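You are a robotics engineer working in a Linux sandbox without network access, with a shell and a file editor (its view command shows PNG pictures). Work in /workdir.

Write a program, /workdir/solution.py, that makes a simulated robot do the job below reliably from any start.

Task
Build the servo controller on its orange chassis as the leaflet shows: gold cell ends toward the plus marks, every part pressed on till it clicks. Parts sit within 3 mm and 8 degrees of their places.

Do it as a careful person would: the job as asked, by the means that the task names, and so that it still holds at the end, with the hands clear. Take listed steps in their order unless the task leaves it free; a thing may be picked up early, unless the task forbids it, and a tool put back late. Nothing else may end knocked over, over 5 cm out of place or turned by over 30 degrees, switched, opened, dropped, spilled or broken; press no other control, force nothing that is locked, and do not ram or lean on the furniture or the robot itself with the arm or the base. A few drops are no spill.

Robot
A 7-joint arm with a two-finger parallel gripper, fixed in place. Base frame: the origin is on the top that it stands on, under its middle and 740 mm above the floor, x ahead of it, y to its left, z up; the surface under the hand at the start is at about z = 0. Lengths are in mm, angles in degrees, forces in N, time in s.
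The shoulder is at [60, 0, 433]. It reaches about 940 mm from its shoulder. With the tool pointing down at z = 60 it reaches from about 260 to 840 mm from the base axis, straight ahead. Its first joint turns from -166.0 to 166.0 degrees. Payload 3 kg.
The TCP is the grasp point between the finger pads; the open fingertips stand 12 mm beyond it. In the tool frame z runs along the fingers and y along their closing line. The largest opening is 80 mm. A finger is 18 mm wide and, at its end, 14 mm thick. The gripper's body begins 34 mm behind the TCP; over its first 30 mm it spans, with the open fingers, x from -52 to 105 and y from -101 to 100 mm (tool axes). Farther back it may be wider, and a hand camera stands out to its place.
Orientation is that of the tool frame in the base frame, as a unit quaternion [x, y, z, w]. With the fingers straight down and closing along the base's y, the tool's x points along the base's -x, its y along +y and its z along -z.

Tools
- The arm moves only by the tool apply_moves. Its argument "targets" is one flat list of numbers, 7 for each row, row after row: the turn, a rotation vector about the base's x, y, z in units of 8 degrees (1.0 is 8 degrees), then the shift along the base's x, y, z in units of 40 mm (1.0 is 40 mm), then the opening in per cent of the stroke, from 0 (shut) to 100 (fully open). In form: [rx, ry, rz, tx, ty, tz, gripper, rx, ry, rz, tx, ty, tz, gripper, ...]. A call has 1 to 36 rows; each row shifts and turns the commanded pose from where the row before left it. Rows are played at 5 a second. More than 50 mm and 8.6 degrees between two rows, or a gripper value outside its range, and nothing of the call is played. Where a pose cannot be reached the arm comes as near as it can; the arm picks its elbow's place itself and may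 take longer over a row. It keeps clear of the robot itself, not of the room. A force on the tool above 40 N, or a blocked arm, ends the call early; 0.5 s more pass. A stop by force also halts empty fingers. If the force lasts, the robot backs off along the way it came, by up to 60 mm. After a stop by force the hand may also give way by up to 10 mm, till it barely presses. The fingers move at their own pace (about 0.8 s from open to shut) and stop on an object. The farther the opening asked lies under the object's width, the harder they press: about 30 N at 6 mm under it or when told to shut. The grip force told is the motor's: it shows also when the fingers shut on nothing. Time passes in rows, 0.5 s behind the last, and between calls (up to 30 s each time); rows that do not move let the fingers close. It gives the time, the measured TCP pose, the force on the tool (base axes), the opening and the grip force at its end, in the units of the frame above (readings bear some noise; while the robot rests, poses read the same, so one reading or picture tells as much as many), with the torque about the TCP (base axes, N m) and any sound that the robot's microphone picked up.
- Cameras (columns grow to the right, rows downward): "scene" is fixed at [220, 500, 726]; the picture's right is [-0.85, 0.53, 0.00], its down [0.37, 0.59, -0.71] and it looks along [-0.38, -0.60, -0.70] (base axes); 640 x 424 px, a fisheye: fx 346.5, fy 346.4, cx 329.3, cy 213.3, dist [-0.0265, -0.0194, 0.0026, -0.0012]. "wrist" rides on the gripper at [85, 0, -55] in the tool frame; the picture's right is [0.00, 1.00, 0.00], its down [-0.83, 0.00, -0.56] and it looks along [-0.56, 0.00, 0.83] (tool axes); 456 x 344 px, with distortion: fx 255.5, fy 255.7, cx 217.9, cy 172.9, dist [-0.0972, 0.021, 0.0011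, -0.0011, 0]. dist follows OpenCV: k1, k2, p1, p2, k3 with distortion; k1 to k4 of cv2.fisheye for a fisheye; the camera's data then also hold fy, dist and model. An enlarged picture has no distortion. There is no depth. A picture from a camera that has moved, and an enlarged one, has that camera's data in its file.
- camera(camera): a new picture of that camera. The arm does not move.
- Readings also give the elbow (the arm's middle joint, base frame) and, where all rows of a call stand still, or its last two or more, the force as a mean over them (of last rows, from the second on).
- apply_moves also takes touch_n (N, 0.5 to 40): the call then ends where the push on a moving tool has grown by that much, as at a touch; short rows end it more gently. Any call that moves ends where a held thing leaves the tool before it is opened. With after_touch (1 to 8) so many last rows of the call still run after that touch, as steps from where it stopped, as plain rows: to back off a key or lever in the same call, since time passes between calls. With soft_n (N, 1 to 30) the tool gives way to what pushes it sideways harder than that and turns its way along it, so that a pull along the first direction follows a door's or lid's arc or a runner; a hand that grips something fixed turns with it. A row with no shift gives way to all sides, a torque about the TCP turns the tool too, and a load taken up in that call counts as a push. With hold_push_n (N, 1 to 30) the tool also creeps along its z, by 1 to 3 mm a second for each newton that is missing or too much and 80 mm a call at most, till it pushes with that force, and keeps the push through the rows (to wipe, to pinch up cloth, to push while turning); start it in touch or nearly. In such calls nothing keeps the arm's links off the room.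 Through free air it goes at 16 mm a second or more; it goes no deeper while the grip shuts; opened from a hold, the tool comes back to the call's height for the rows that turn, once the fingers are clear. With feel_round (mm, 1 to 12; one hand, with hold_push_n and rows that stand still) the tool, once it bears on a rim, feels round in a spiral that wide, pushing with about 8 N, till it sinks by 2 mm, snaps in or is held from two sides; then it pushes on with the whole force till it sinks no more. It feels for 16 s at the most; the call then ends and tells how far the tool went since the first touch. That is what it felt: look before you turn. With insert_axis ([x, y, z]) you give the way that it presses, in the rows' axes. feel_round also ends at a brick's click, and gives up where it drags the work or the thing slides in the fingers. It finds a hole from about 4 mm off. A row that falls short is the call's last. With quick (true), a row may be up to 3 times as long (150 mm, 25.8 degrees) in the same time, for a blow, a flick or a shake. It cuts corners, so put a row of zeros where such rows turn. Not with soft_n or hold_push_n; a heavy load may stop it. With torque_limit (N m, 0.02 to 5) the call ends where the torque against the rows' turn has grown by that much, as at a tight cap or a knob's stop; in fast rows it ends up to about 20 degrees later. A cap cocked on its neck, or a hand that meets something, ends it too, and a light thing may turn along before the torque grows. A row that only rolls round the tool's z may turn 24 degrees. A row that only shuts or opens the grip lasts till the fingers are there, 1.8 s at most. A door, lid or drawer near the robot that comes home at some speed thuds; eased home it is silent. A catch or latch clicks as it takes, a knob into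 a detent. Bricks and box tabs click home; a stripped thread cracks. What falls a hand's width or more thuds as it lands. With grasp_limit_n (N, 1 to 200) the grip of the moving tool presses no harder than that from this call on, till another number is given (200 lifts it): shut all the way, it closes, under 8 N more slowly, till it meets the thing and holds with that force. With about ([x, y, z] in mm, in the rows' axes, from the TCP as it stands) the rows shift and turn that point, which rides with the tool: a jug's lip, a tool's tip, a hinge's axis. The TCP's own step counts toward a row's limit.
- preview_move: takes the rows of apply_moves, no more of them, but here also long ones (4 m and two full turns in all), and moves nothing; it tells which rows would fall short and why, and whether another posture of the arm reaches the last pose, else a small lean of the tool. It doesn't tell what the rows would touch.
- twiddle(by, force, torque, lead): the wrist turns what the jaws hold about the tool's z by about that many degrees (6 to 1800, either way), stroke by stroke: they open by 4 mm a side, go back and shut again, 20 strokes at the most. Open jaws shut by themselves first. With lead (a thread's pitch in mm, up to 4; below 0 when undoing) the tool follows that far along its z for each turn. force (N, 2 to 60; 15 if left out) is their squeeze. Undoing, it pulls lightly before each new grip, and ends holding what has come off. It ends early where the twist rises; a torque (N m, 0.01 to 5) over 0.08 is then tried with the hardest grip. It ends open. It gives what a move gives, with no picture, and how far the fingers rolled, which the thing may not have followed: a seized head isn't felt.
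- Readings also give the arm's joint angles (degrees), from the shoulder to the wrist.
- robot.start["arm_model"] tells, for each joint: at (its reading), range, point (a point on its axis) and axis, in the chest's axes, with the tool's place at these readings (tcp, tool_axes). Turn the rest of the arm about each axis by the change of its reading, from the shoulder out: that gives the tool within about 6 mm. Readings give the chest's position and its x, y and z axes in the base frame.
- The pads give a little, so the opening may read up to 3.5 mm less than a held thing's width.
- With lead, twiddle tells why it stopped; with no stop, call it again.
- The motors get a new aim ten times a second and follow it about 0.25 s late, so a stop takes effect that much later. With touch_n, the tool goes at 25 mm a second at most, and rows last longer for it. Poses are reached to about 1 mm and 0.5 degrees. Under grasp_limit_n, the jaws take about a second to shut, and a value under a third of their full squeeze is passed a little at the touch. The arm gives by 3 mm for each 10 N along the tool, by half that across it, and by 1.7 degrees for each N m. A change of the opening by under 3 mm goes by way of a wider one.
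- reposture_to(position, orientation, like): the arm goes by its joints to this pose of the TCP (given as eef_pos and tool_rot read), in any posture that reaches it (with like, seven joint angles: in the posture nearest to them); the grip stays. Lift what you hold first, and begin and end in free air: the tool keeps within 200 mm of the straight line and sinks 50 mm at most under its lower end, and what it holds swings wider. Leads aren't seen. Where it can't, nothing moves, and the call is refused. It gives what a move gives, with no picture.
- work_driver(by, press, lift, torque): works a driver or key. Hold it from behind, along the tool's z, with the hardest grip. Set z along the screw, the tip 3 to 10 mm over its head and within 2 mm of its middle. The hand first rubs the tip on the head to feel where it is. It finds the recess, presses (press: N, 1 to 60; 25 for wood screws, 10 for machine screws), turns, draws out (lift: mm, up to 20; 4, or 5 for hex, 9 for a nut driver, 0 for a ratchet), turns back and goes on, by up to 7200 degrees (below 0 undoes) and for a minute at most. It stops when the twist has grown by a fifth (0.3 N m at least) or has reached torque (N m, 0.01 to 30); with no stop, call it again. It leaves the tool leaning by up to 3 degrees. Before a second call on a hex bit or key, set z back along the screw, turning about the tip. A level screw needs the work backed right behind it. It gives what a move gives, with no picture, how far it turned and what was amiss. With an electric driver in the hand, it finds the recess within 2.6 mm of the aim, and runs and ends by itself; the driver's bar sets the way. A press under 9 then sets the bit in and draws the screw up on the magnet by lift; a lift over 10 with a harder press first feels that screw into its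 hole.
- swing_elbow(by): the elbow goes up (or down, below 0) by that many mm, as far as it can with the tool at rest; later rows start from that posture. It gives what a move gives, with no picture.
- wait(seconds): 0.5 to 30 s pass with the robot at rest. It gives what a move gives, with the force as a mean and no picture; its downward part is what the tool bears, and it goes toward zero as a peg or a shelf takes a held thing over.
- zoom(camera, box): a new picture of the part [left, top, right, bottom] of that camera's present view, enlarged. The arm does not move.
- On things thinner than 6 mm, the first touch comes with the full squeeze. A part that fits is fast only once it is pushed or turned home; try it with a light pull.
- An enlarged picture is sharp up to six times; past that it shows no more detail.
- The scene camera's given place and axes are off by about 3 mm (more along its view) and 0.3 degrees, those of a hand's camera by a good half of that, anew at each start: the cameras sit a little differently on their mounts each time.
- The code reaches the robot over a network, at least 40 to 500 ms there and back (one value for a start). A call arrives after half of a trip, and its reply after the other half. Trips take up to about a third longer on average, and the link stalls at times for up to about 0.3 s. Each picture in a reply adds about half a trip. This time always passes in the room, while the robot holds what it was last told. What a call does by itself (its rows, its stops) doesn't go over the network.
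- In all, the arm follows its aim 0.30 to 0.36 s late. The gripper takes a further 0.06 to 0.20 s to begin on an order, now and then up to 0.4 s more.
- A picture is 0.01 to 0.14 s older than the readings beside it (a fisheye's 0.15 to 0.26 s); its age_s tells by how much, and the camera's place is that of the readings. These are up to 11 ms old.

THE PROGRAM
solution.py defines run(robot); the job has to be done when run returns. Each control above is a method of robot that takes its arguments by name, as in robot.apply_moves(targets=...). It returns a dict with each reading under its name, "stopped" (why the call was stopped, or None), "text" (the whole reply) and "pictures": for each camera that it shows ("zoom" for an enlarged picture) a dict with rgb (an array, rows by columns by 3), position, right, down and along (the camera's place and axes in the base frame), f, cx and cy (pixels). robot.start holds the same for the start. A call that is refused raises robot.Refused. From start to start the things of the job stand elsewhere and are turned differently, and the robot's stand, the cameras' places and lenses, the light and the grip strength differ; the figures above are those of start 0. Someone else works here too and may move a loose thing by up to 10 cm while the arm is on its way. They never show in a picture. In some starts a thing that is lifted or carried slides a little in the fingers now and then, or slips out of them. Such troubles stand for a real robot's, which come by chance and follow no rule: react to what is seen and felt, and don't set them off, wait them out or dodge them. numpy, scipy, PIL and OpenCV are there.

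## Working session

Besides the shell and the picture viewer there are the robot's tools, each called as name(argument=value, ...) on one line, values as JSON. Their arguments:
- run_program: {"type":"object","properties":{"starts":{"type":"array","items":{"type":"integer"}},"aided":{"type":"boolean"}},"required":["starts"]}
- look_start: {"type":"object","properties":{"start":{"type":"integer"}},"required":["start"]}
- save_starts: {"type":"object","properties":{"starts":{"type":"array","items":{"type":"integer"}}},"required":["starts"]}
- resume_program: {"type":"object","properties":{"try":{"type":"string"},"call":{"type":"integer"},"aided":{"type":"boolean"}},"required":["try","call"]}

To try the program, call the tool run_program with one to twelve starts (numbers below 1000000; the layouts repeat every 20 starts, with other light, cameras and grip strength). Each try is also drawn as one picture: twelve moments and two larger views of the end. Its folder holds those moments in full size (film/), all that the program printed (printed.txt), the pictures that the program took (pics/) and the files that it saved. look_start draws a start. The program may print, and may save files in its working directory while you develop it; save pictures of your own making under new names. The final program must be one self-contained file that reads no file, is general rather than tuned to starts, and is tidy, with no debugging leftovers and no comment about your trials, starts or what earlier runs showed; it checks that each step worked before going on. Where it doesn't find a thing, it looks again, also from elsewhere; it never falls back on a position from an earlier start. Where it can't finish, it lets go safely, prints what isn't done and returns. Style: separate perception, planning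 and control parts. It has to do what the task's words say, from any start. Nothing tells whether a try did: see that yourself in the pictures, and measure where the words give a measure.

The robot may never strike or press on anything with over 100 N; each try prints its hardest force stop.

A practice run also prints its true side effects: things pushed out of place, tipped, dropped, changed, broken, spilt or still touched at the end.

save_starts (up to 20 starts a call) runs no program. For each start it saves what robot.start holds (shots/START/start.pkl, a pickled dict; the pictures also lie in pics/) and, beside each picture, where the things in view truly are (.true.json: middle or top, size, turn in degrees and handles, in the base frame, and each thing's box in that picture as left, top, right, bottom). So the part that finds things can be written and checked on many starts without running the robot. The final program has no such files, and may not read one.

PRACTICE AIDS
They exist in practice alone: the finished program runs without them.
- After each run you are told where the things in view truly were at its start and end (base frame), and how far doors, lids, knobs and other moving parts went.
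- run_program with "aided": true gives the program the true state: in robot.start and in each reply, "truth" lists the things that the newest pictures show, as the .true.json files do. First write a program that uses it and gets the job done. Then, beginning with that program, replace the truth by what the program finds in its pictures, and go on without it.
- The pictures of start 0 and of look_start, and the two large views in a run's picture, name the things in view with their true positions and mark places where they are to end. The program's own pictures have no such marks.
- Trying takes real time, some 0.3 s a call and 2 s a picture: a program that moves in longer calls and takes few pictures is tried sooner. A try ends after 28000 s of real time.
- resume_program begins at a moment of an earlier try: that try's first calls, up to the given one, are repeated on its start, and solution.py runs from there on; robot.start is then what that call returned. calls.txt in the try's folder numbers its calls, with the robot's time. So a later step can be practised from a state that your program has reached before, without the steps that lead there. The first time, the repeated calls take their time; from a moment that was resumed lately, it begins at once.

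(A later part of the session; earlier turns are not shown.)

```bash
cd /workdir/src; cat g_job.py
```

```text
# ======================================================================================
# Control: the job
# ======================================================================================

BEARINGS = (0, -40, -80, 40, 80)
LINE_UP = 18.0
TRIES = 12
FEELERS = 24
PUSH = 14.0


class Scout:
    """Moves the camera about to learn where things are."""

    def __init__(self, arm, bench):
        self.arm, self.bench = arm, bench

    def look_from(self, options, target, room):
        """A picture from the best of the (cost, tool pose) options, or None if the arm gets to none of them."""
        try:
            self.arm.travel(plan_look(options, target, room, self.arm.posture), room)
        except Trouble as trouble:
            print(f'Could not look at {np.round(target[:2])}: {trouble}')
            return None
        return self.arm.look()

    def look_at(self, target, distance, yaw, lean, room):
        """A picture of the target from above, with the hand turned by about the yaw and leaning by about this much."""
        return self.look_from([(abs(turn) + abs(pitch - lean), aimed_at(target, distance, yaw + turn, pitch))
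                               for turn in (0, 20, -20, 40, -40) for pitch in (0, 22, 40)], target, room)

    def overlook(self, bearing, radius, room):
        """A picture of the bench in this direction, from high up."""
        target = carry(pose((60, 0, 0), bearing), (radius, 0, 0))
        return self.look_from([(abs(turn) / 3 + (30 - pitch), aimed_at(target, 520, bearing + turn, pitch))
                               for turn in (0, 30, -30, 60, -60) for pitch in (30, 20, 8)], target, room)

    def survey(self):
        """Sweep over the bench, keeping above everything and over wood that has been seen, and find the chassis."""
        bench, best = self.bench, (LIKELY, None)
        self.arm.move(shifted(self.arm.aim, z=max(330 - self.arm.aim[2, 3], 0)))
        bench.views.append(self.arm.look())
        for offset, radius in ((0, 340), (15, 420), (-15, 260)):
            for bearing in BEARINGS:
                bench.map_out()
                view = self.overlook(bearing + offset, radius, bench.room() + Boxes.spanning((-900, 1200, -1200, 1200, 0, 275)))
                if view is not None:
                    bench.views.append(view)
                    for spot in blobs(view, CHASSIS) if best[0] < 0.75 else []:
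                        best = max(best, locate(view, CHASSIS, spot), key=lambda fit: fit[0])
            if best[1] is not None:
                bench.chassis = best[1]
                bench.map_out()
                bench.find_leaflet()
                bench.map_out()
                return
        raise Trouble('the chassis was not found')

    def measure_chassis(self):
        """Look at the chassis from all round, for its exact place, the camera's mount and the plus marks."""
        bench, views = self.bench, []
        for turn in range(0, 360, 45):
            distance, lean = (150, 0) if turn % 90 else (260, 40)
            middle = carry(bench.chassis, (0, -10, PLATE_TOP))
            views += filter(None, [self.look_at(middle, distance, heading(bench.chassis) + turn, lean, bench.room())])
        if len(views) < 4:
            raise Trouble('the chassis could not be seen from enough sides')
        bench.chassis, self.arm.mount = calibrate(CHASSIS, bench.chassis, views, self.arm.mount)
        log('chassis', bench.chassis[:3, 3], heading(bench.chassis), (self.arm.mount - TOOL_TO_CAMERA)[:3, 3], turn_between(TOOL_TO_CAMERA, self.arm.mount), len(views), [round(likeness(v, CHASSIS, bench.chassis), 2) for v in views])  # DEV
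        if np.median([likeness(view, CHASSIS, bench.chassis) for view in views]) < LIKELY:
            raise Trouble('the chassis does not look as it should')
        for cell in (part for part in bench.parts if part.shape is CELL):
            if plus_end(views, bench.chassis, cell.seat[0, 3]) < 0:
                cell.seat = cell.seat @ pose(yaw=180)

    def scan(self, search):
        """Enlarge each patch of the last picture that may be one of the parts searched for."""
        zooms = []
        for shape, spot in search.leads(self.arm.wide):
            span = max(0.7 * shape.size.max(), 30)
            view = next((view for at, size, view in zooms if size == span and norm((at - spot)[:2]) < 0.35 * span), None)
            if view is None:
                view = self.arm.zoom(spot + CUBE * (span, span, 10))
                zooms.append((spot, span, view))
            search.judge(view, shape, spot)

    def take_stock(self):
        """Find the loose parts and the cell rest."""
        bench, rest = self.bench, Part('cell rest', CELL_REST)
        search = Search(bench.parts + [rest], bench.assembly(fine=True), OWN_BODY + bench.leaflet + bench.walls)
        for bearing in (0, -35, -70, 35, 70):
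            view = self.overlook(bearing, 330, bench.room())
            if view is not None:
                bench.views.append(view)
                self.scan(search)
        for thing, sighting in search.best(LIKELY):
            thing.place = sighting.place
            log('found', thing.name, round(sighting.score, 2), thing.place[:2, 3], round(heading(thing.place)), truth(thing, thing.place))  # DEV
        if rest.place is not None:
            bench.cell_rest = CELL_REST.boxes.at(rest.place)
        bench.map_out()
        keep_map(bench)  # DEV

    def dump(self):  # DEV
        self.arm.move(opening=80, rests=3); self.arm.look(); log('TRUTH', [(t['name'], carry(inv(self.bench.chassis), t['centre']), t['tilt']) for t in (W[0].truth or []) if not any(p.place is not None and norm(carry(p.place, p.shape.middle) - t['centre']) < 4 for p in self.bench.parts) and norm(carry(inv(self.bench.chassis), t['centre'])) < 300 and 'rest' not in t['name'] and 'leaf' not in t['name'] and 'chassis' not in t['name']])  # DEV
  # DEV
    def sweep(self, part, room):
        """Pictures round where a part was last seen, then of all the bench, then from the other sides; None where one failed."""
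        yaw, nearby = heading(self.arm.tool) + 180, [] if part.last_seen is None else [part.last_seen * (1, 1, 0)]
        for near, turn in itertools.product(nearby, (0, 90)):
            yield self.look_at(near, 330 + turn, yaw + turn, 30, room)
        for radius, bearing in itertools.product((300, 520), (0, -45, -90, 45, 90)):
            yield self.overlook(bearing + CHANCE.uniform(-15, 15), radius + CHANCE.uniform(-50, 50), room)
        for near, turn in itertools.product(nearby, (0, 90, 180, 270)):
            yield self.look_at(near, 300, yaw + turn, 0, room)

    def inspect(self, part, spot, room):
        """Look at a spot from all round; returns the likeness and the pose of the part's best fit there."""
        bench, shape, views, yaw = self.bench, part.shape, [], heading(self.arm.tool) + 180
        for turn, lean in ((0, 0), (90, 40), (120, 0), (240, 0)):
            if self.look_at(spot, 230 + shape.size.max(), yaw + turn, lean, room):
                views.append(self.arm.zoom(spot + CUBE * (shape.size.max() / 2 + 20)))
                views[-1].screens = bench.screens(part, spot)
                bench.mute_known(views[-1], shape)
        seats = [bench.chassis @ part.seat] * int(norm(carry(bench.chassis @ part.seat, shape.middle) - spot) < 25 + shape.size.max() / 2)
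        keep_inspection(part, spot, bench, len(views))  # DEV
        return fit_freely(views, shape, spot, seats) if len(views) > 1 else (0.0, None)

    def seek(self, part):
        """Find a part anew, however and wherever it lies; the more the search has cost, the weaker the leads that it follows."""
        bench, shape, leads, visited, best = self.bench, part.shape, [], [], (LIKELY - 0.08, None)
        room = bench.room() + Boxes.spanning((-900, 1200, -1200, 1200, 0, 70 + shape.size.max() / 3))
        for bar, view in itertools.zip_longest(np.linspace(0.55, 0.2, 20), self.sweep(part, room)):
            if view is not None:
                bench.mute_known(view, shape)
                leads += [bench.lead(part, strength, spot, view.camera[:3, 3]) for strength, spot in new_patches(view, shape)]
            leads = [lead for lead in leads if all(norm(lead[1] - spot) > 14 + shape.size.max() / 3 for spot in visited)]
            strength, spot = max(leads, key=lambda lead: lead[0], default=(0, None))
            log('  seek', part.name, [(round(float(s), 2), p.round()) for s, p in sorted(leads, key=lambda l: -l[0])[:3]])  # DEV
            if strength > bar:
                visited.append(spot)
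                fit = self.inspect(part, spot, room)
                if fit[1] is not None: log('  inspect', round(fit[0], 2), carry(fit[1], shape.middle), 'tilt', round(tilt(fit[1])), truth(part, fit[1]), 'cpu', clock())  # DEV
                best = max(best, fit, key=lambda fit: fit[0])
                if best[0] > GOOD - 0.04:
                    break
        if best[1] is not None:
            bench.note(part, bench.settled(shape, shape.levelled(shape.unrolled(best[1]), 5)))
            bench.map_out()


@dataclass
class Hold:
    """A part in the fingers, with the pose that it rested in, the tool's pose in the part's frame, and the opening."""
    part: Part
    rest: np.ndarray
    grasp: np.ndarray
    width: float

    @property
    def load(self):
        return self.part.shape.bounds.at(inv(self.grasp))


class Fitter:
    """Takes the parts and presses them on."""

    def __init__(self, arm, bench, scout):
        self.arm, self.bench, self.scout, self.hold = arm, bench, scout, None

    def fit(self, part):
        """Get one part on, trying again after a mishap."""
        for attempt in range(TRIES):
            try:
                if attempt:
                    self.recover()
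                if part.fitted or self.advance(part):
                    return self.mend()
            except Trouble as trouble:
                print(f'Trouble with the {part.name}: {trouble}.')
        raise Trouble(f'the {part.name} would not go on')

    def advance(self, part):
        """Take the next step with a part: find it, free it, set it upright or seat it; tells whether it is on."""
        arm, bench, lost = self.arm, self.bench, [other for other in self.bench.parts if other.place is None]
        for other in lost:
            self.scout.seek(other)
        if part.place is None:
            raise Trouble('it was not found')
        if part in lost and bench.in_seat(part) and not arm.pops:
            return self.press_on(part)
        grips = next_grasps(part, part.place, bench, arm.posture)
        if not grips and tilt(part.place) < TOPPLE:
            raise Trouble('the hand cannot get to its seat')
        picks = plan_pick(part, part.place, grips, bench, arm.posture) if not 8 < tilt(part.place) < TOPPLE else []
        if not picks:
            self.fetch(part)
        elif self.take(part, picks):
            return self.seat(part) if tilt(self.hold.rest) < TOPPLE else self.park()

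    def retire(self):
        """End with empty fingers, well above the work."""
        arm = self.arm
        try:
            self.recover()
        except Trouble:
            if self.hold:
                arm.move(shifted(arm.aim, z=-arm.aim[2, 3]), step=10, touch_n=3)
                arm.move(opening=arm.width + RELEASE, rests=2)
        arm.move(shifted(arm.aim, z=max(180 - arm.aim[2, 3], 0)), step=12)

    def recover(self):
        """Rise clear of the work, and set down what the fingers still hold."""
        arm = self.arm
        arm.move(rests=4)
        if self.hold and arm.width < self.hold.width - 4:
            print(f'The {self.hold.part.name} has slipped out of the fingers.')
            self.hold.part.last_seen, self.hold = arm.tool[:3, 3], None
            self.scout.dump()  # DEV
        arm.move(shifted(arm.aim, z=max(150 - arm.aim[2, 3], 0)), step=12)
        if self.hold:
            self.park()

    def study(self, part, slack=6.0):
        """A new enlarged picture of a part."""
        self.arm.look()
        view = self.arm.zoom(carry(part.place, part.shape.middle + (part.shape.size / 2 + slack) * CUBE))
        view.screens = self.bench.screens(part, part.place[:3, 3])
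        return view

    def close_in(self, part, strokes):
        """Come down over the part, looking twice; returns the tool's poses down to the grip, or None if the part has moved."""
        arm, bench, planned = self.arm, self.bench, part.place
        stroke = arm.travel(strokes, bench.room())
        arm.go(stroke.poses[0], stroke.opening)
        views = [self.study(part, 12)]
        score, place = relocate(views[0], part.shape, planned)
        log(' hover', round(score, 2), round(stroke.cost), round(stroke.opening), arm.posture.round(), truth(part, planned))  # DEV
        if score < 0.5:
            print(f'The {part.name} is not where it was.')
            return bench.note(part, None)
        bench.note(part, place)
        if apart(part.place, planned) > 8 or norm(turn_between(planned, part.place)) > 12:
            return None
        run = inv(planned) @ stroke.poses
        arm.go(part.place @ run[2], touch_n=6)
        views.append(self.study(part))
        place = refine(part.shape, part.place, views, (2, 1.5, 1, 0.6), (0, 1, 2, 5))
        log('  z', (place - part.place)[:3, 3], round(likeness(views[1], part.shape, place), 2))  # DEV
        place = refine(part.shape, bench.settled(part.shape, place), views, (1.5, 1, 0.6))
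        if likeness(views[1], part.shape, place) < 0.5 and views[1].unscreened(carry(place, part.shape.middle))[0]:
            arm.go(stroke.poses[0])
            return bench.note(part, place if score > GOOD else None)
        part.place = place
        return place @ run

    def take(self, part, strokes):
        """Go down to the part, grip it and lift it; tells whether it was still there to be taken."""
        arm, poses = self.arm, self.close_in(part, strokes)
        if poses is None:
            return False
        opening = arm.opening
        if not (arm.move(poses[-2], touch_n=6) and arm.move(poses[-1], step=3, touch_n=4)):
            arm.move(poses[-2])
            arm.move(poses[0])
            raise Trouble('the fingers met something')
        arm.move(opening=0, rests=3, grasp_limit_n=6)
        arm.move(rests=3, grasp_limit_n=200)
        part.place = squeezed(part.shape, part.place, arm.tool)[0]
        view = self.study(part)
        _, place = relocate(view, part.shape, part.place, (0, 1))
        log('  shut', arm.width, (arm.tool - arm.aim)[:3, 3], (place - part.place)[:3, 3], turn_between(part.place, place), round(likeness(view, part.shape, place), 2), truth(part, place, arm.tool), 'in tool', (inv(view.tool) @ place)[:3, 3], round(heading(inv(view.tool) @ place), 1))  # DEV
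        if arm.width < 0.6 * part.shape.size.min() and arm.width < part.width - 4:
            arm.move(opening=opening, rests=2)
            arm.move(poses[-2])
            arm.move(poses[0])
            raise Trouble('the fingers shut on nothing')
        self.hold = Hold(part, place, inv(place) @ view.tool, arm.width)
        self.bench.note(part, None)
        arm.go(poses[-2], step=6)
        arm.go(poses[0])
        arm.clicks = 0
        return True

    def check_hold(self):
        if self.arm.width < self.hold.width - 4:
            raise Trouble('the fingers have shut')

    def park(self, keep_off=Boxes()):
        """Set the held part down on a free spot."""
        arm, hold = self.arm, self.hold
        strokes, _ = plan_parking(hold.part, hold.grasp, hold.rest, self.bench, arm.posture, keep_off)
        stroke = arm.travel(strokes, self.bench.room(), hold.load)
        log(' park at', stroke.target[:2, 3], 'lean', round(np.degrees(np.arccos(-0.99999 * stroke.poses[-1][2, 2]))))  # DEV
        self.check_hold()
        if arm.move(stroke.poses[-2], touch_n=3):
            arm.move(shifted(stroke.poses[-1], z=-3), step=1.5, touch_n=2.5)
        self.let_go(12)
        self.bench.note(hold.part, stroke.target)
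        arm.go(shifted(arm.aim, z=12))
        arm.go(stroke.poses[0])
        self.mend()
        if tilt(hold.rest) > 8:
            self.bench.note(hold.part, None)

    def let_go(self, by):
        self.check_hold()
        self.hold = None
        self.arm.move(opening=self.arm.width + by, rests=2)

    def fetch(self, part, keep_off=Boxes(), depth=2):
        """Move a part that cannot be taken for its seat as it lies to a spot where it can; or first one that is in its way."""
        picks = plan_fetch(part, self.bench, self.arm.posture, keep_off)
        if not picks and not depth:
            raise Trouble('there is no room to take it')
        if not picks:
            other, needed = in_the_way(part, self.bench, self.arm.posture)
            print(f'The {other.name} is in the way of the {part.name}.')
            self.fetch(other, keep_off + needed, depth - 1)
        elif self.take(part, picks):
            self.park(keep_off)

    def seat(self, part):
        """Lower the held part into its seat, let go of it there, and press it on."""
        arm, bench, hold = self.arm, self.bench, self.hold
        centred = hold.grasp @ pose((0, carry(inv(hold.grasp), part.tip)[1], 0))
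        stroke = arm.travel(plan_seating(part, centred, part.drop + 0.5, bench, arm.posture), bench.room(), hold.load)
        log(' seat', round(stroke.cost), arm.posture.round(), 'centred by', (inv(hold.grasp) @ centred)[:3, 3])  # DEV
        goal = stroke.target @ centred
        arm.go(shifted(goal, z=LINE_UP), touch_n=4)
        self.find_way_in(part, goal)
        self.let_go(RELEASE + 1)
        bench.note(part, stroke.target)
        arm.go(shifted(arm.aim, z=20), step=7)
        arm.go(shifted(goal, z=HOVER))
        return self.press_on(part)

    def find_way_in(self, part, goal):
        """Lower the held part till it is just over its seat; where it stands on a rim, lift it a little and try beside that."""
        arm, hole = self.arm, Hole()
        for _ in range(FEELERS):
            down = arm.ease_down(goal[2, 3] + part.drop, part.drag)
            self.check_hold()
            if arm.pops and not arm.clicks:
                raise Trouble('another part has popped off')
            if down:
                log('  in   ', (inv(goal) @ arm.tool)[:3, 3], arm.force @ goal[:3, :3])  # DEV
                return
            log('  touch', (inv(goal) @ arm.tool)[:3, 3], arm.force @ goal[:3, :3])  # DEV
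            hole.missed((arm.tool - goal)[:2, 3], arm.force[:2])
            above = arm.tool[2, 3] - goal[2, 3] + 2
            arm.go(shifted(arm.aim, z=goal[2, 3] + above - arm.aim[2, 3]))
            arm.go(shifted(goal, *hole.likeliest(), above), rests=2)
        raise Trouble('it found no way in')

    def press_on(self, part):
        """Press a part that lies in its seat till it clicks, unless it has done so."""
        if not self.arm.clicks:
            self.press(part)
        if not self.arm.clicks:
            raise Trouble('it did not click')
        part.fitted, part.place, self.arm.clicks = True, nearest_alike(part.shape, self.bench.chassis @ part.seat, part.place), 0
        return True

    def mend(self):
        """If a part was heard to pop off, press on all that have been fitted once more."""
        arm = self.arm
        for _ in range(3):
            heard = arm.pops
            for part in (part for part in self.bench.parts if part.fitted and heard):
                self.press(part)
                arm.clicks = 0
            arm.pops -= heard

    def press(self, part):
        """Press on a part with the shut fingertips."""
        arm, strokes = self.arm, plan_press(part, self.bench, self.arm.posture)
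        if not strokes:
            return
        arm.go(opening=0)
        stroke = arm.travel(strokes, self.bench.room())
        arm.go(shifted(stroke.poses[-1], z=14), touch_n=4)
        arm.move(shifted(stroke.poses[-1], z=4), step=1, rests=2, touch_n=2)
        arm.ease_down(stroke.poses[-1][2, 3] - 7, PUSH)
        log('  press', part.name, (arm.tool - stroke.poses[-1])[:3, 3], arm.force, arm.clicks)  # DEV
        arm.go(stroke.poses[0])


def run(robot):
    robot = Watched(robot)  # DEV
    arm = Arm(robot)
    bench = Bench(arm.tool[:2, 3], robot.start['pictures']['scene']['position'])
    arm, bench = resumed(robot, arm, bench)  # DEV
    scout = Scout(arm, bench)
    fitter = Fitter(arm, bench, scout)
    try:
        if bench.chassis is None: scout.survey(); scout.measure_chassis(); scout.take_stock()  # DEV
        scout.survey()  # FINAL
        scout.measure_chassis()  # FINAL
        scout.take_stock()  # FINAL
        for part in bench.parts:
            if part.fitted: continue  # DEV
            checkpoint(part, arm, bench)  # DEV
            fitter.fit(part)
    except (Trouble, robot.Refused) as trouble:
        print(f'Giving up: {trouble}.')
    fitter.retire()
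    left = [part.name for part in bench.parts if not part.fitted]
    print(f'Not fitted: {", ".join(left)}.' if left else 'The servo controller is built.')
```

```bash
cd /workdir; cat dev/devlog.py dev/drops.py dev/few.py; cat brief.sh dbrief.sh res.sh; cat dev/lib.py dev/ed.py; ls dev; ls runs/039_start52 | head -80; nproc
```

```text
import json, time, sys
np.set_printoptions(suppress=True, precision=1, linewidth=200)
KEPT = [0]
def log(*a):
    with open('log.txt', 'a') as f: builtins.print(f'[{KEPT[0]}]', *a, file=f)
import builtins
def print(*a):
    log('PRINT', *a); builtins.print(*a, flush=True)
def clock():
    return round(time.process_time())
def keep(p, arm):
    KEPT[0] += 1
    n = f'p{KEPT[0]:03d}'
    cv2.imwrite(n + '.png', np.asarray(p['rgb'])[:, :, ::-1])
    json.dump({**{k: (x.tolist() if hasattr(x, 'tolist') else x) for k, x in p.items() if k != 'rgb'}, 'cast': arm.balance.cast.tolist(), 'opening': arm.width, 'tool': arm.wide.tool.tolist(), 'mount': arm.mount.tolist()}, open(n + '.json', 'w'))
def keep_map(B):
    import pickle
    pickle.dump({'wood': B.wood, 'chassis': B.chassis, 'places': [p.place for p in B.parts], **{k: (getattr(B, k).frames, getattr(B, k).halves) for k in ('walls', 'leaflet', 'cell_rest', 'strangers', 'scene_camera')}}, open('bench.pkl', 'wb'))
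import pickle
W = [None]
class Watched:
    def __init__(self, robot, calls=0):
        self.r, self.calls, self.truth = robot, calls, None
        self.start, self.Refused = robot.start, robot.Refused
        W[0] = self
    def __getattr__(self, name):
        def call(**k):
            reply = getattr(self.r, name)(**k)
            self.calls += 1
            if reply.get('truth') and name == 'camera': self.truth = reply['truth']
            return reply
        return call
def truth(part, T, axes=None):
    t = W[0].truth
    if not t: return ''
    t = t['things'] if isinstance(t, dict) else t
    name = {'hood': 'controller hood', 'first cell': 'lithium cell', 'second cell': 'lithium cell'}.get(part.name, part.name)
    c = carry(T, part.shape.middle)
    t = sorted([x for x in t if x['name'] == name], key=lambda x: norm(np.array(x['centre']) - c))
    if not t: return 'T?'
    d = np.array(t[0]['centre']) - c
    if axes is not None: d = d @ axes[:3, :3]
    per = part.shape.period or 1e-9
    return f"T{d} yaw {(t[0]['yaw'] - heading(T) + per / 2) % per - per / 2:.1f} tilt {t[0].get('tilt')}"
def plain(x):
    if isinstance(x, Boxes): return ('B', x.frames, x.halves)
    if isinstance(x, View): return ('V', {**vars(x), 'blurs': {}, 'screens': None})
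    if isinstance(x, Part): return ('P', {k: v for k, v in vars(x).items() if k != 'shape'})
    if isinstance(x, list): return ('L', [plain(i) for i in x])
    return ('X', x)
def unplain(x):
    if x[0] == 'B': return Boxes(x[1], x[2])
    if x[0] == 'V':
        v = View.__new__(View); v.__dict__.update(x[1]); v.screens = Boxes(); v.muted = ~(v.clear > 0); return v
    if x[0] == 'P':
        p = next(p for p in kit() if p.name == x[1]['name'])
        p.place, p.fitted = x[1]['place'], x[1]['fitted']
        p.seat[:3, :3] = x[1]['seat'][:3, :3]
        return p
    if x[0] == 'L': return [unplain(i) for i in x[1]]
    return x[1]
def checkpoint(part, arm, bench):
    log(f'== {part.name}  cpu {clock()} call {W[0].calls}')
    pickle.dump({'bench': {k: plain(v) for k, v in vars(bench).items()}, 'mount': arm.mount, 'aim': arm.aim, 'opening': arm.opening, 'clicks': arm.clicks, 'biases': arm.camera_biases, 'shades': arm.balance.counts, 'kept': KEPT[0]},
                open(f'c{W[0].calls}.pkl', 'wb'))
RESUME = None
def resumed(robot, arm, bench):
    if RESUME is None: return arm, bench
    folder, call = RESUME
    d = pickle.load(open(f'/workdir/runs/{folder}/c{call}.pkl', 'rb'))
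    robot.calls = call
    for v in d['bench']['views'][1]: arm.balance.learn(v[1]['rgb'])
    arm.mount, arm.opening = d['mount'], d['opening']; KEPT[0] = d['kept']; arm.camera_biases = d['biases']
    bench.__dict__.update({k: unplain(v) for k, v in d['bench'].items()})
    return arm, bench
def keep_inspection(part, spot, bench, n):
    pickle.dump({'bench': {k: plain(v) for k, v in vars(bench).items() if k != 'views'}, 'part': part.name, 'spot': spot, 'pics': [KEPT[0] - 2 * i for i in range(n)], 'truth': W[0].truth}, open(f'i{KEPT[0]}.pkl', 'wb'))
DROP_SEED, DROP_LOW, DROP_PARTS = 0, 0.3, None
TRIES = 8
_way_in = Fitter.find_way_in
DROPPED = set()
def dropping(self, part, goal):
    if part.name in DROPPED or (DROP_PARTS and part.name not in DROP_PARTS):
        return _way_in(self, part, goal)
    DROPPED.add(part.name)
    arm, rng = self.arm, np.random.default_rng([DROP_SEED, len(DROPPED), int(abs(goal[0, 3]))])
    if rng.random() < DROP_LOW:
        arm.move(shifted(goal, *rng.normal(0, 1.2, 2), LINE_UP - rng.uniform(0, 4)), touch_n=3); mode = 'low'
        arm.move(opening=arm.width + 5, rests=2)
    else:
        arm.move(shifted(goal, z=HOVER)); mode = 'high'
        hand = HAND_BODY + fingers(arm.width + 8) + self.hold.load
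        for _ in range(200):
            T = shifted(goal, *rng.normal(0, 75, 2), HOVER + rng.uniform(-5, 25)) @ twist(np.r_[0, 0, 0, rng.normal(0, 9, 3)])
            if hand.gap(T, self.bench.room() + PEDESTAL)[0] > 12 and len(postures_for(T)) and norm(postures_for(T) - arm.posture, axis=1).min() < 45 and norm(T[:2, 3] - (60, 0)) > norm(goal[:2, 3] - (60, 0)) - 15: break
        else: T = arm.aim
        arm.move(T, step=15, touch_n=5)
        arm.move(shifted(arm.aim, *unit(goal[:2, 3] - T[:2, 3]) * 18), opening=arm.width + 8, step=6)
    log('DROP', part.name, mode, carry(inv(self.bench.chassis), arm.tool[:3, 3]))
    arm.move(opening=0, rests=3)
    raise Trouble('dropped on purpose')
Fitter.find_way_in = dropping
_fit = Fitter.fit
def fit(self, part):
    try: _fit(self, part)
    except Trouble as t:
        print('GAVE UP', t); self.recover(); self.scout.dump()
        if part.shape is BOARD: raise
        self.bench.parts = [p for p in self.bench.parts if p is not part]
Fitter.fit = fit

TRIES = 4
#!/bin/bash
# only the unusual lines of a run
for r in "$@"; do echo "#### $r"; grep -v -E '\]  hover 0\.[6-9]|\]   z .* 0\.[6-9][0-9]?$|\]  seat |plus|REFUSED|\] DEV|call [0-9]+ (None stopped in row [0-9]+: the force on the tool changed|snap )|\]   in  |force before|\]   press .* 1$|\]   shut.* 0\.[6-9][0-9]? |found .* 0\.[7-9][0-9]? |^  |   hold|\] chassis|park at' runs/$r/log.txt | cut -c1-${W:-170} | awk '/\] == /{printf "%s ", $3"@"$NF; p=1; next} /\]   touch/{printf "t "; p=1; next} {if(p)print ""; p=0; print}' | head -${N:-30}; echo; done
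#!/bin/bash
for r in "$@"; do echo "#### $r"; grep -v -E '\]  hover 0\.[7-9]|\]   z .* 0\.[6-9][0-9]?$|\]  seat |plus|REFUSED|\] DEV|call [0-9]+ (None stopped in row [0-9]+: the force on the tool changed|snap )|\]   in  |force before|\]   press .* 1$|\]   shut.* 0\.[6-9][0-9]? |found .* 0\.[7-9][0-9]? |^  |   hold|\] chassis|  seek |on purpose|has slipped|Could not look|  touch|short' runs/$r/log.txt | sed 's/PRINT //; s/  */ /g; s/Trouble with the [a-z ]*: /! /' | cut -c1-${W:-150} | head -${N:-200}; done
#!/bin/bash
# res.sh folder call
printf "\nRESUME = ('$1', $2)\n" > /workdir/dev/resume.py
/workdir/build.sh ../dev/resume.py
import glob, json, sys, time
for f in ('a_geometry','b_shapes','b_kit','c_vision','c_search','c_world','d_arm','e_plan'):
    try: exec(compile(open(f'/workdir/src/{f}.py').read(),f,'exec'))
    except FileNotFoundError: pass
from util import load, save
np.set_printoptions(precision=2,suppress=True,linewidth=170)
def mk(p,mount=np.eye(4),opening=80):
    c=load(p); v=View(c,mount)
    if 'dist' in c: v=View(c,mount,v.given@inv(TOOL_TO_CAMERA),opening)
    return v
def draw(v,shape,T,im=None,k=2,col=(0,255,255)):
    if im is None: im=cv2.resize(v.rgb,None,fx=k,fy=k,interpolation=cv2.INTER_CUBIC)
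    for u in v.project(carry(T,shape.edges(v.eye(T))[:,:3])): cv2.circle(im,tuple(np.clip(((u+.5)*k-.5)*8,-1e5,1e5).round().astype(int).tolist()),8,col,-1,cv2.LINE_AA,3)
    return im
def dims(shape,obs,reach=1.0,show=None):
    """obs: list of (T,[views]); estimates plane offsets with free level poses"""
    cols={};A=[];b=[];w=[]
    def col(k): return cols.setdefault(k,len(cols))
    for oi,(T,views) in enumerate(obs):
        for v in views:
            m=match_edges(v,shape,T,reach); r=m.misses(T); P=carry(T,m.rows[:,:3]); u0=v.project(P)
            G=np.stack([dot(v.project(P+e*.01)-u0,m.normals)/.01 for e in T[:3,:3].T],-1)
            for i,row in enumerate(m.rows):
                s=shape.solids[int(row[14])];e={}
                if row[12]: N=np.array([row[6:9]]);D=N.T
                else: N=np.array([row[6:9],row[9:12]]);D=np.linalg.pinv(N)
                for n,d in zip(N,D.T):
                    nl=s.frame[:3,:3].T@n; ax=abs(nl).argmax()
                    if s.round and abs(nl[2])<.5:
                        e[col((int(row[14]),'r'))]=G[i]@d
                        if not np.allclose(s.outline.mean(0),0): e[col((int(row[14]),'cx'))]=G[i]@d*nl[0];e[col((int(row[14]),'cy'))]=G[i]@d*nl[1]
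                    else: e[col((int(row[14]),'xyz'[ax]+'-+'[int(nl[ax]>0)]))]=G[i]@d
                A.append(e);b.append(-r[i]);w.append(m.weights[i])
    M=np.zeros((len(A),len(cols)))
    for i,e in enumerate(A):
        for k,x in e.items(): M[i,k]=x
    b=np.array(b);w=np.array(w);x=np.zeros(len(cols))
    for sp in (6,4,2,1.5,1,1):
        ww=w/(1+((M@x-b)/sp)**2)**2; H=(M.T*ww)@M; x=np.linalg.solve(H+np.eye(len(x))*2,(M.T*ww)@b)
    for i,s in enumerate(shape.solids):
        if show and i not in show: continue
        base={'x-':s.outline[:,0].min(),'x+':s.outline[:,0].max(),'y-':s.outline[:,1].min(),'y+':s.outline[:,1].max(),'z-':s.low,'z+':s.high,'r':np.ptp(s.outline[:,0])/2,'cx':s.outline[:,0].mean(),'cy':s.outline[:,1].mean()}
        print('  ',i,' '.join(f"{k}{base[k]:.1f}>{base[k]+x[cols[i,k]]*(-1 if k[-1]=='-' else 1):.2f}" for k in base if (i,k) in cols and H[cols[i,k],cols[i,k]]>15))
def classim(v):
    im=np.zeros(v.classes.shape+(3,),np.uint8)+np.uint8([255,0,255])
    for b,c in ((WOOD,(170,130,80)),(LIGHT,(230,230,230)),(DARK,(20,20,20)),(RED,(200,0,0)),(ORANGE,(255,120,0)),(PURPLE,(120,0,200)),(BLUE,(0,60,255)),(GREEN,(0,180,0)),(YELLOW,(255,255,0))): im[(v.classes&b)>0]=c
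    return im
def mapim(B):
    im=cv2.resize(np.where(B.wood[...,None],np.uint8([200,170,120]),np.uint8([90,90,90])),None,fx=2,fy=2,interpolation=cv2.INTER_NEAREST)
    for boxes,c in ((B.walls,(255,255,255)),(B.leaflet,(0,255,255)),(B.strangers,(255,0,0)),(B.assembly()+B.loose(),(0,0,255)),(OWN_BODY,(0,0,0))):
        for f,h in zip(boxes.frames,boxes.halves):
            P=carry(f,np.array(list(itertools.product((1,-1),repeat=3)))*h)
            u=((P[:,:2]-GRID[0,0,:2])/GRID_STEP*2+1).astype(np.int32)
            cv2.polylines(im,[cv2.convexHull(u)],True,c,1)
            if boxes is B.strangers: cv2.putText(im,f'{2*h[2]:.0f}',tuple(u.mean(0).astype(int).tolist()),0,.33,(255,255,0))
    return im
def log(*a): print(*a)
def pv(run,n):
    c=load(f'/workdir/runs/{run}/p{n:03d}.png'); return View(c,np.array(c['tool']),np.array(c['mount']),c['opening'],c['cast'] if 'cast' in c else cast_of(run))
def sheet(ims,cols=3,w=608,name='m.png'):
    ims=[cv2.resize(i,(w,int(w*.754)),interpolation=cv2.INTER_AREA) for i in ims]
    while len(ims)%cols: ims.append(ims[0]*0)
    save(name,np.vstack([np.hstack(ims[i:i+cols]) for i in range(0,len(ims),cols)]))

import functools
@functools.cache
def cast_of(run):
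    w=WhiteBalance()
    for n in range(1,7): w.learn(load(f'/workdir/runs/{run}/p{n:03d}.png')['rgb'])
    return w.cast
def sub(p,a,b):
    p='/workdir/src/'+p; s=open(p).read(); assert s.count(a)>=1,(p,a); open(p,'w').write(s.replace(a,b))
def span(p,a,b,new):
    p='/workdir/src/'+p; s=open(p).read(); i=s.index(a); j=s.index(b,i) if b else len(s); open(p,'w').write(s[:i]+new+s[j:])
base.py
collect.py
d1.txt
d2.txt
devlog.py
drops.py
dry.py
e1.py
e40.py
e41.py
e42.py
e43.py
ed.py
exp1.py
exp2.py
exp3.py
exp4.py
few.py
kin.py
kin0.py
l1.png
l2.png
l3.png
l4.png
leaf.png
lib.py
m.png
m2.png
mech.py
mech2.py
mount0.npy
o1.txt
resume.py
t.py
t1.py
t10.py
t11.py
t12.py
t13.py
t14.py
t15.py
t16.py
t17.py
t18.py
t19.py
t2.py
t20.py
t21.py
t22.py
t23.py
t24.py
t25.py
t26.py
t27.py
t3.py
t30.py
t31.py
t32.py
t33.py
t34.py
t4.py
t5.py
t6.py
t7.py
t8.py
t9.py
util.py
bench.pkl
c1738.pkl
c189.pkl
c1944.pkl
c2130.pkl
c2313.pkl
c2548.pkl
c2639.pkl
c270.pkl
c2759.pkl
c2945.pkl
c95.pkl
calls.txt
film
film.png
i100.pkl
i1000.pkl
i1015.pkl
i1030.pkl
i1060.pkl
i1083.pkl
i1105.pkl
i1121.pkl
i1130.pkl
i1171.pkl
i1180.pkl
i1189.pkl
i1198.pkl
i1207.pkl
i1216.pkl
i1233.pkl
i1242.pkl
i125.pkl
i1251.pkl
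i1260.pkl
i1269.pkl
i1278.pkl
i1287.pkl
i1290.pkl
i1299.pkl
i1308.pkl
i1317.pkl
i1325.pkl
i1334.pkl
i134.pkl
i1343.pkl
i1352.pkl
i1361.pkl
i1369.pkl
i1377.pkl
i1385.pkl
i1393.pkl
i1404.pkl
i1409.pkl
i143.pkl
i152.pkl
i161.pkl
i170.pkl
i179.pkl
i188.pkl
i196.pkl
i205.pkl
i214.pkl
i223.pkl
i232.pkl
i240.pkl
i248.pkl
i256.pkl
i271.pkl
i280.pkl
i289.pkl
i298.pkl
i307.pkl
i316.pkl
i325.pkl
i334.pkl
i343.pkl
i352.pkl
i361.pkl
i369.pkl
2
```

```bash
cd /workdir/dev; cat t34.py t7.py t32.py; cat dry.py; cd ..; N=60 ./dbrief.sh 039_start52 | head -70
```

```text
from lib import *
r='039_start52'
sheet([pv(r,n).rgb for n in (1128,1133,256,117,415,421)]+[classim(pv(r,n)) for n in (117,415,256)],3,w=500)
from lib import *
import pickle
exec(open('/workdir/dev/devlog.py').read().split('import pickle\nW')[1].join(['W','']))
def state(folder,call):
    d = pickle.load(open(f'/workdir/runs/{folder}/c{call}.pkl', 'rb'))
    bench = Bench((0, 0), (0, 0, 0)); bench.__dict__.update({k: unplain(v) for k, v in d['bench'].items()})
    return bench,d
if __name__=='__main__':
    B,d=state('015_start0',175)
    part=B.parts[3]; near=postures_for(d['aim'])[0]
    save('m.png',cv2.resize(mapim(B),None,fx=1.5,fy=1.5))
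    room=B.room(part,fine=True)
    st=[s for c,T,w in rough_grasps(part) for e,o in openings(w) for s in clear_stroke(run_in(T),o,.6*w,room,c+e)]
    print(len(st),len(cheapest(st,room,near)),free_spots(part,B))
    for c,T,w in rough_grasps(part):
        P=np.array(run_in(T)); g=(HAND_BODY+fingers(w+8)).gap(P,PEDESTAL,60).min()
        if g>0: print(round(heading(T)),round(np.degrees(np.arccos(-T[2,2]))),round(g),round(HAND_BODY.gap(P,room+BENCH,20).min()),round(fingers(w+8).gap(P,room,20).min()),len(stroke_postures(P,HAND_BODY,room)[0]),len(postures_for(T)))
from t7 import *
import time
ims=[]
for run,call,ns,shape in (('035_start50',516,(150,151),BUZZER),('034_start44',0,(),FUSE)):
    cs=sorted(int(p.split('/c')[-1][:-4]) for p in glob.glob(f'/workdir/runs/{run}/c[0-9]*.pkl')); print(run,cs)
    B,d=state(run,cs[-1])
    for p in B.parts:
        if p.shape is shape: p.place=None
    for n in ns:
        v=pv(run,n); t=time.time(); B.mute_known(v,shape); print(time.time()-t)
        im=classim(v); im[v.muted]=(0,200,200); ims+=[v.rgb,im]
import re
txt=open('/workdir/runs/035_start50/log.txt').read(); n=int(re.search(r'== main board.*\n(?:.*\n)*?\[(\d+)\]  hover',txt).group(1)); ims+=[pv('035_start50',n).rgb,pv('035_start50',n+2).rgb]
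sheet(ims,2,w=760)
from t18 import *
import builtins, re as _re
LOG=[]
def log(*a): LOG.append(' '.join(map(str,a)))
def checkpoint(*a): pass
def keep(*a): pass
def truth(*a): return ''
import t7, lib
G=dict(vars(lib)); G.update(log=log,checkpoint=checkpoint,keep=keep,truth=truth,print=log)
for f in ('f_control','g_job'): exec(compile(open(f'/workdir/src/{f}.py').read(),f,'exec'),G)
class FakeArm(G['Arm']):
    def __init__(self,aim):
        q=postures_for(aim); self.posture=q[(comfort(q,HAND_BODY,Boxes())-abs(q[:,2])/200).argmax()]; self.tool=self.aim=aim; self.opening=self.width=80; self.clicks=0; self.force=np.zeros(3); self.held=None
    def move(self,T=None,opening=None,**k):
        if opening is not None: self.opening=min(opening,80); self.width=max(self.opening,self.held or 0)
        if T is not None:
            for s in np.linspace(0,1,5)[1:]:
                X=twist(np.r_[0,0,0,s*turn_between(self.aim,T)])@self.aim; X[:3,3]=self.aim[:3,3]+s*(T-self.aim)[:3,3]
                q=postures_for(X,1.0)
                if not len(q): raise Trouble('DRY unreachable')
                self.posture=q[norm(q-self.posture,axis=1).argmin()]
            self.tool=self.aim=T
        return True
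    def ease_down(self,level,most):
        if self.opening==0 and self.held is None: self.clicks+=1
        return self.move(shifted(self.aim,z=level-self.aim[2,3]))
    def swing(self,goal): self.posture=goal; self.tool=self.aim=link_frames(goal)[0,7]
class Dry(G['Fitter']):
    def take(self,part,strokes):
        arm=self.arm; s=arm.travel(strokes,self.bench.room()); arm.go(s.poses[-1],s.opening)
        log(' take',part.name,round(s.cost),'lean',round(np.degrees(np.arccos(-.99999*s.poses[-1][2,2]))),'at',(inv(part.place)@s.poses[-1])[:3,3].round())
        part.place=squeezed(part.shape,part.place,s.poses[-1])[0]
        arm.held=np.ptp(carry(part.place,part.shape.corners)@s.poses[-1][:3,1]) if part.shape.size.max()<100 else part.width; arm.move(opening=0)
        self.hold=G['Hold'](part,part.place,inv(part.place)@s.poses[-1],arm.width); self.bench.note(part,None); arm.go(s.poses[0]); return True
    def let_go(self,by):
        super().let_go(by); self.arm.held=None
TRUE={(1,'buzzer'):(279,223,0),(7,'hood'):(597,-267,153),(17,'main board'):(437,540,90),(18,'driver module'):(443,417,49)}
RESTS={16:(228.5,-113.5,91),18:(208.7,-20.2,38),9:(126,-156,-45)}
def bench_dry(L):
    B,d=bench_of(L)
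    for v in B.views: v.clear=v.clear>0
    if L in RESTS: B.cell_rest=CELL_REST.boxes.at(pose((*RESTS[L][:2],0),RESTS[L][2]))
    elif len(B.cell_rest.frames): B.cell_rest=CELL_REST.boxes.at(B.cell_rest.frames[0]@pose(-CELL_REST.middle))
    for p in B.parts:
        if p.place is None: x,y,a=TRUE[L,p.name]; p.place=pose((x,y,0),a)
        p.place=B.settled(p.shape,p.place)
    B.map_out(); return B,d
def dry(B,aim,verbose=False):
    LOG.clear(); arm=FakeArm(aim); F=Dry(arm,B,None); G['TRIES']=4; t=time.time(); ok=True
    try:
        for p in B.parts:
            if not p.fitted: F.fit(p)
    except Trouble as e: log('FAILED',e); ok=False
    bad=[l for l in LOG if verbose or 'Trouble' in l or 'FAILED' in l or 'way of' in l]
    return f"ok {ok} parks {sum('park' in l for l in LOG)} t {time.time()-t:.0f} "+('\n' if verbose else ' | ').join(dict.fromkeys(bad) if not verbose else bad)
if __name__=='__main__':
    Ls=[int(a) for a in sys.argv[1:] if a!='v'] or range(20)
    for L in Ls:
        B,d=bench_dry(L); builtins.print(L,B.chassis[:2,3].round(),round(heading(B.chassis)),dry(B,d['aim'],'v' in sys.argv),flush=True)
#### 039_start52
[62] == main board cpu 10 call 95
[68] DROP main board low [ 2.6 25.2 53.3]
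[69] TRUTH [('main board', array([ 2.2, 24.9, 52.1]), 2)]
[78] inspect 0.65 [ 316.4 -101.1 51.4] tilt 3 T[-3.4 -2.9 0.6] yaw -0.1 tilt 2 cpu 24
[84] == display module cpu 26 call 189
[86] hover 0.69 10 43 [ 1. 26. 12. 154. -78. 6. -8.] T[-0.3 0.1 0.6] yaw -0.1 tilt 0
[90] DROP display module low [-58.6 25.4 73. ]
[91] TRUTH [('display module', array([-69.2, 15.6, 48.1]), 0)]
[100] inspect 0.8 [357.4 -47.2 47.7] tilt 1 T[-0.4 0.2 0.3] yaw -0.9 tilt 0 cpu 36
[106] == driver module cpu 37 call 270
[112] DROP driver module high [-31.3 24.4 143.5]
[113] TRUTH [('driver module', array([ 4.1, 124.6, 9.1]), 105)]
[125] inspect 0.0 [290.2 -61.5 -1.7] tilt 85 T[ 91.8 -114.5 10.7] yaw 25.7 tilt 105 cpu 47
[134] inspect 0.25 [285.7 -51.4 32.9] tilt 91 T[ 96.3 -124.6 -23.9] yaw -24.0 tilt 105 cpu 55
[143] inspect 0.13 [274.2 -34.7 11.3] tilt 86 T[ 107.8 -141.3 -2.3] yaw 21.2 tilt 105 cpu 62
[152] inspect 0.19 [293.9 -40.6 50.3] tilt 101 T[ 88.1 -135.4 -41.3] yaw -31.0 tilt 105 cpu 69
[161] inspect 0.3 [283.8 -53.4 13.7] tilt 93 T[ 98.2 -122.6 -4.7] yaw -32.5 tilt 105 cpu 76
[170] inspect 0.0 [329.2 -16.4 -2.2] tilt 110 T[ 52.8 -159.6 11.2] yaw 58.6 tilt 105 cpu 83
[179] inspect 0.21 [ 205.5 -111.5 14.7] tilt 16 T[176.5 -64.5 -5.7] yaw -74.5 tilt 105 cpu 92
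[188] inspect 0.19 [ 242.5 -117.6 30.8] tilt 143 T[139.5 -58.4 -21.8] yaw 5.4 tilt 105 cpu 99
[196] inspect 0.24 [ 208.2 -113. 59.3] tilt 86 T[173.8 -63. -50.3] yaw -82.5 tilt 105 cpu 105
[205] inspect 0.41 [ 298.9 -139.8 25.2] tilt 30 T[ 83.1 -36.2 -16.2] yaw 1.9 tilt 105 cpu 113
[214] inspect 0.45 [343.6 -96.7 25. ] tilt 19 T[ 38.4 -79.3 -16. ] yaw 12.4 tilt 105 cpu 120
[223] inspect 0.24 [282.1 -93.3 38.2] tilt 70 T[ 99.9 -82.7 -29.2] yaw -45.6 tilt 105 cpu 128
[232] inspect 0.29 [257.9 -75.7 71.4] tilt 46 T[ 124.1 -100.3 -62.4] yaw -76.0 tilt 105 cpu 135
[240] inspect 0.23 [267.9 -59.6 62. ] tilt 97 T[ 114.1 -116.4 -53. ] yaw -89.0 tilt 105 cpu 142
[248] inspect 0.32 [ 331.8 -112.2 26. ] tilt 4 T[ 50.2 -63.8 -17. ] yaw 11.4 tilt 105 cpu 150
[256] inspect 0.86 [ 382.4 -175.6 8.9] tilt 105 T[-0.4 -0.4 0.1] yaw -0.0 tilt 105 cpu 156
[262] park at [ 316.4 -285.6] lean 2
[271] inspect 0.0 [256.1 -85.1 -1.4] tilt 89 T[ 53.9 -193.9 10.4] yaw 75.1 tilt 105 cpu 172
[280] inspect 0.23 [ 241.9 -135.7 40.6] tilt 105 T[ 68.1 -143.3 -31.6] yaw 74.4 tilt 105 cpu 179
[289] inspect 0.26 [ 253.9 -102.3 14.4] tilt 124 T[ 56.1 -176.7 -5.4] yaw -68.4 tilt 105 cpu 186
[298] inspect 0.0 [285.6 -53.7 -4.4] tilt 111 T[ 24.4 -225.3 13.4] yaw 44.9 tilt 105 cpu 194
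[307] inspect 0.33 [261.5 -89.8 13.8] tilt 89 T[ 48.5 -189.2 -4.8] yaw -77.4 tilt 105 cpu 202
[316] inspect 0.23 [ 217.2 -148. 64.8] tilt 49 T[ 92.8 -131. -55.8] yaw -50.3 tilt 105 cpu 209
[325] inspect 0.19 [339. -22.9 33.2] tilt 120 T[ -29. -256.1 -24.2] yaw -86.7 tilt 105 cpu 217
[334] inspect 0.28 [282.4 -53.5 19.4] tilt 90 T[ 27.6 -225.5 -10.4] yaw -50.3 tilt 105 cpu 226
[343] inspect 0.0 [339.6 -8.6 -5.2] tilt 106 T[ -29.6 -270.4 14.2] yaw -12.9 tilt 105 cpu 233
[352] inspect 0.35 [ 375.3 -105.1 45.5] tilt 73 T[ -65.3 -173.9 -36.5] yaw 23.6 tilt 105 cpu 241
[361] inspect 0.48 [ 295.5 -147. 25.2] tilt 2 T[ 14.5 -132. -16.2] yaw 11.9 tilt 105 cpu 248
[369] inspect 0.34 [259.8 -76.7 36.1] tilt 68 T[ 50.2 -202.3 -27.1] yaw 10.9 tilt 105 cpu 255
[378] inspect 0.25 [ 233.8 -134.8 73.4] tilt 65 T[ 76.2 -144.2 -64.4] yaw -55.8 tilt 105 cpu 263
[387] inspect 0.18 [337.7 -18.4 36.2] tilt 140 T[ -27.7 -260.6 -27.2] yaw -51.1 tilt 105 cpu 272
[396] inspect 0.36 [ 340.4 -130.3 45.9] tilt 65 T[ -30.4 -148.7 -36.9] yaw -78.5 tilt 105 cpu 280
[405] inspect 0.86 [ 309.6 -279. 9. ] tilt 105 T[0.4 0. 0. ] yaw 1.1 tilt 105 cpu 287
[411] park at [ -52. -376.] lean 59
[421] inspect 0.49 [ -59. -373.5 -5.2] tilt 66 T[ 5. 1.5 16.2] yaw -6.8 tilt 0 cpu 298
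[431] inspect 0.24 [285.6 -49.6 57.3] tilt 87 T[-339.6 -322.4 -46.3] yaw -69.0 tilt 0 cpu 308
[440] inspect 0.27 [323.7 16. 58.8] tilt 52 T[-377.7 -388. -47.8] yaw 87.0 tilt 0 cpu 316
[449] inspect 0.0 [344. -23.4 -4.8] tilt 60 T[-398. -348.6 15.8] yaw -29.1 tilt 0 cpu 324
[458] inspect 0.26 [329.2 -4.1 27.3] tilt 163 T[-383.2 -367.9 -16.3] yaw 78.0 tilt 0 cpu 333
[468] inspect 0.21 [352.7 -40.5 29. ] tilt 40 T[-406.7 -331.5 -18. ] yaw 74.4 tilt 0 cpu 341
[479] inspect 0.09 [ 167.3 -371.6 68.3] tilt 16 T[-221.3 -0.4 -57.3] yaw 5.2 tilt 0 cpu 351
[490] inspect 0.56 [345. -70.2 39.7] tilt 88 T[-399. -301.8 -28.7] yaw -8.5 tilt 0 cpu 360
[498] inspect 0.47 [346.4 -71.8 37.3] tilt 88 T[-400.4 -300.2 -26.3] yaw -16.8 tilt 0 cpu 367
[506] inspect 0.44 [ 165.3 -159.9 77.5] tilt 68 T[-219.3 -212.1 -66.5] yaw -10.7 tilt 0 cpu 373
[514] inspect 0.39 [701.2 178.8 0.4] tilt 3 T[-755.2 -550.8 10.6] yaw -45.3 tilt 0 cpu 379
[516] hover 0.35 85 50 [ 39. 47. -63. 164. 110. 81. 9.] T[-399. -301.8 -28.7] yaw -8.5 tilt 0
[516] The driver module is not where it was.
[528] inspect 0.21 [328.3 -13.8 10.1] tilt 91 T[-382.3 -358.2 0.9] yaw 71.6 tilt 0 cpu 389
```

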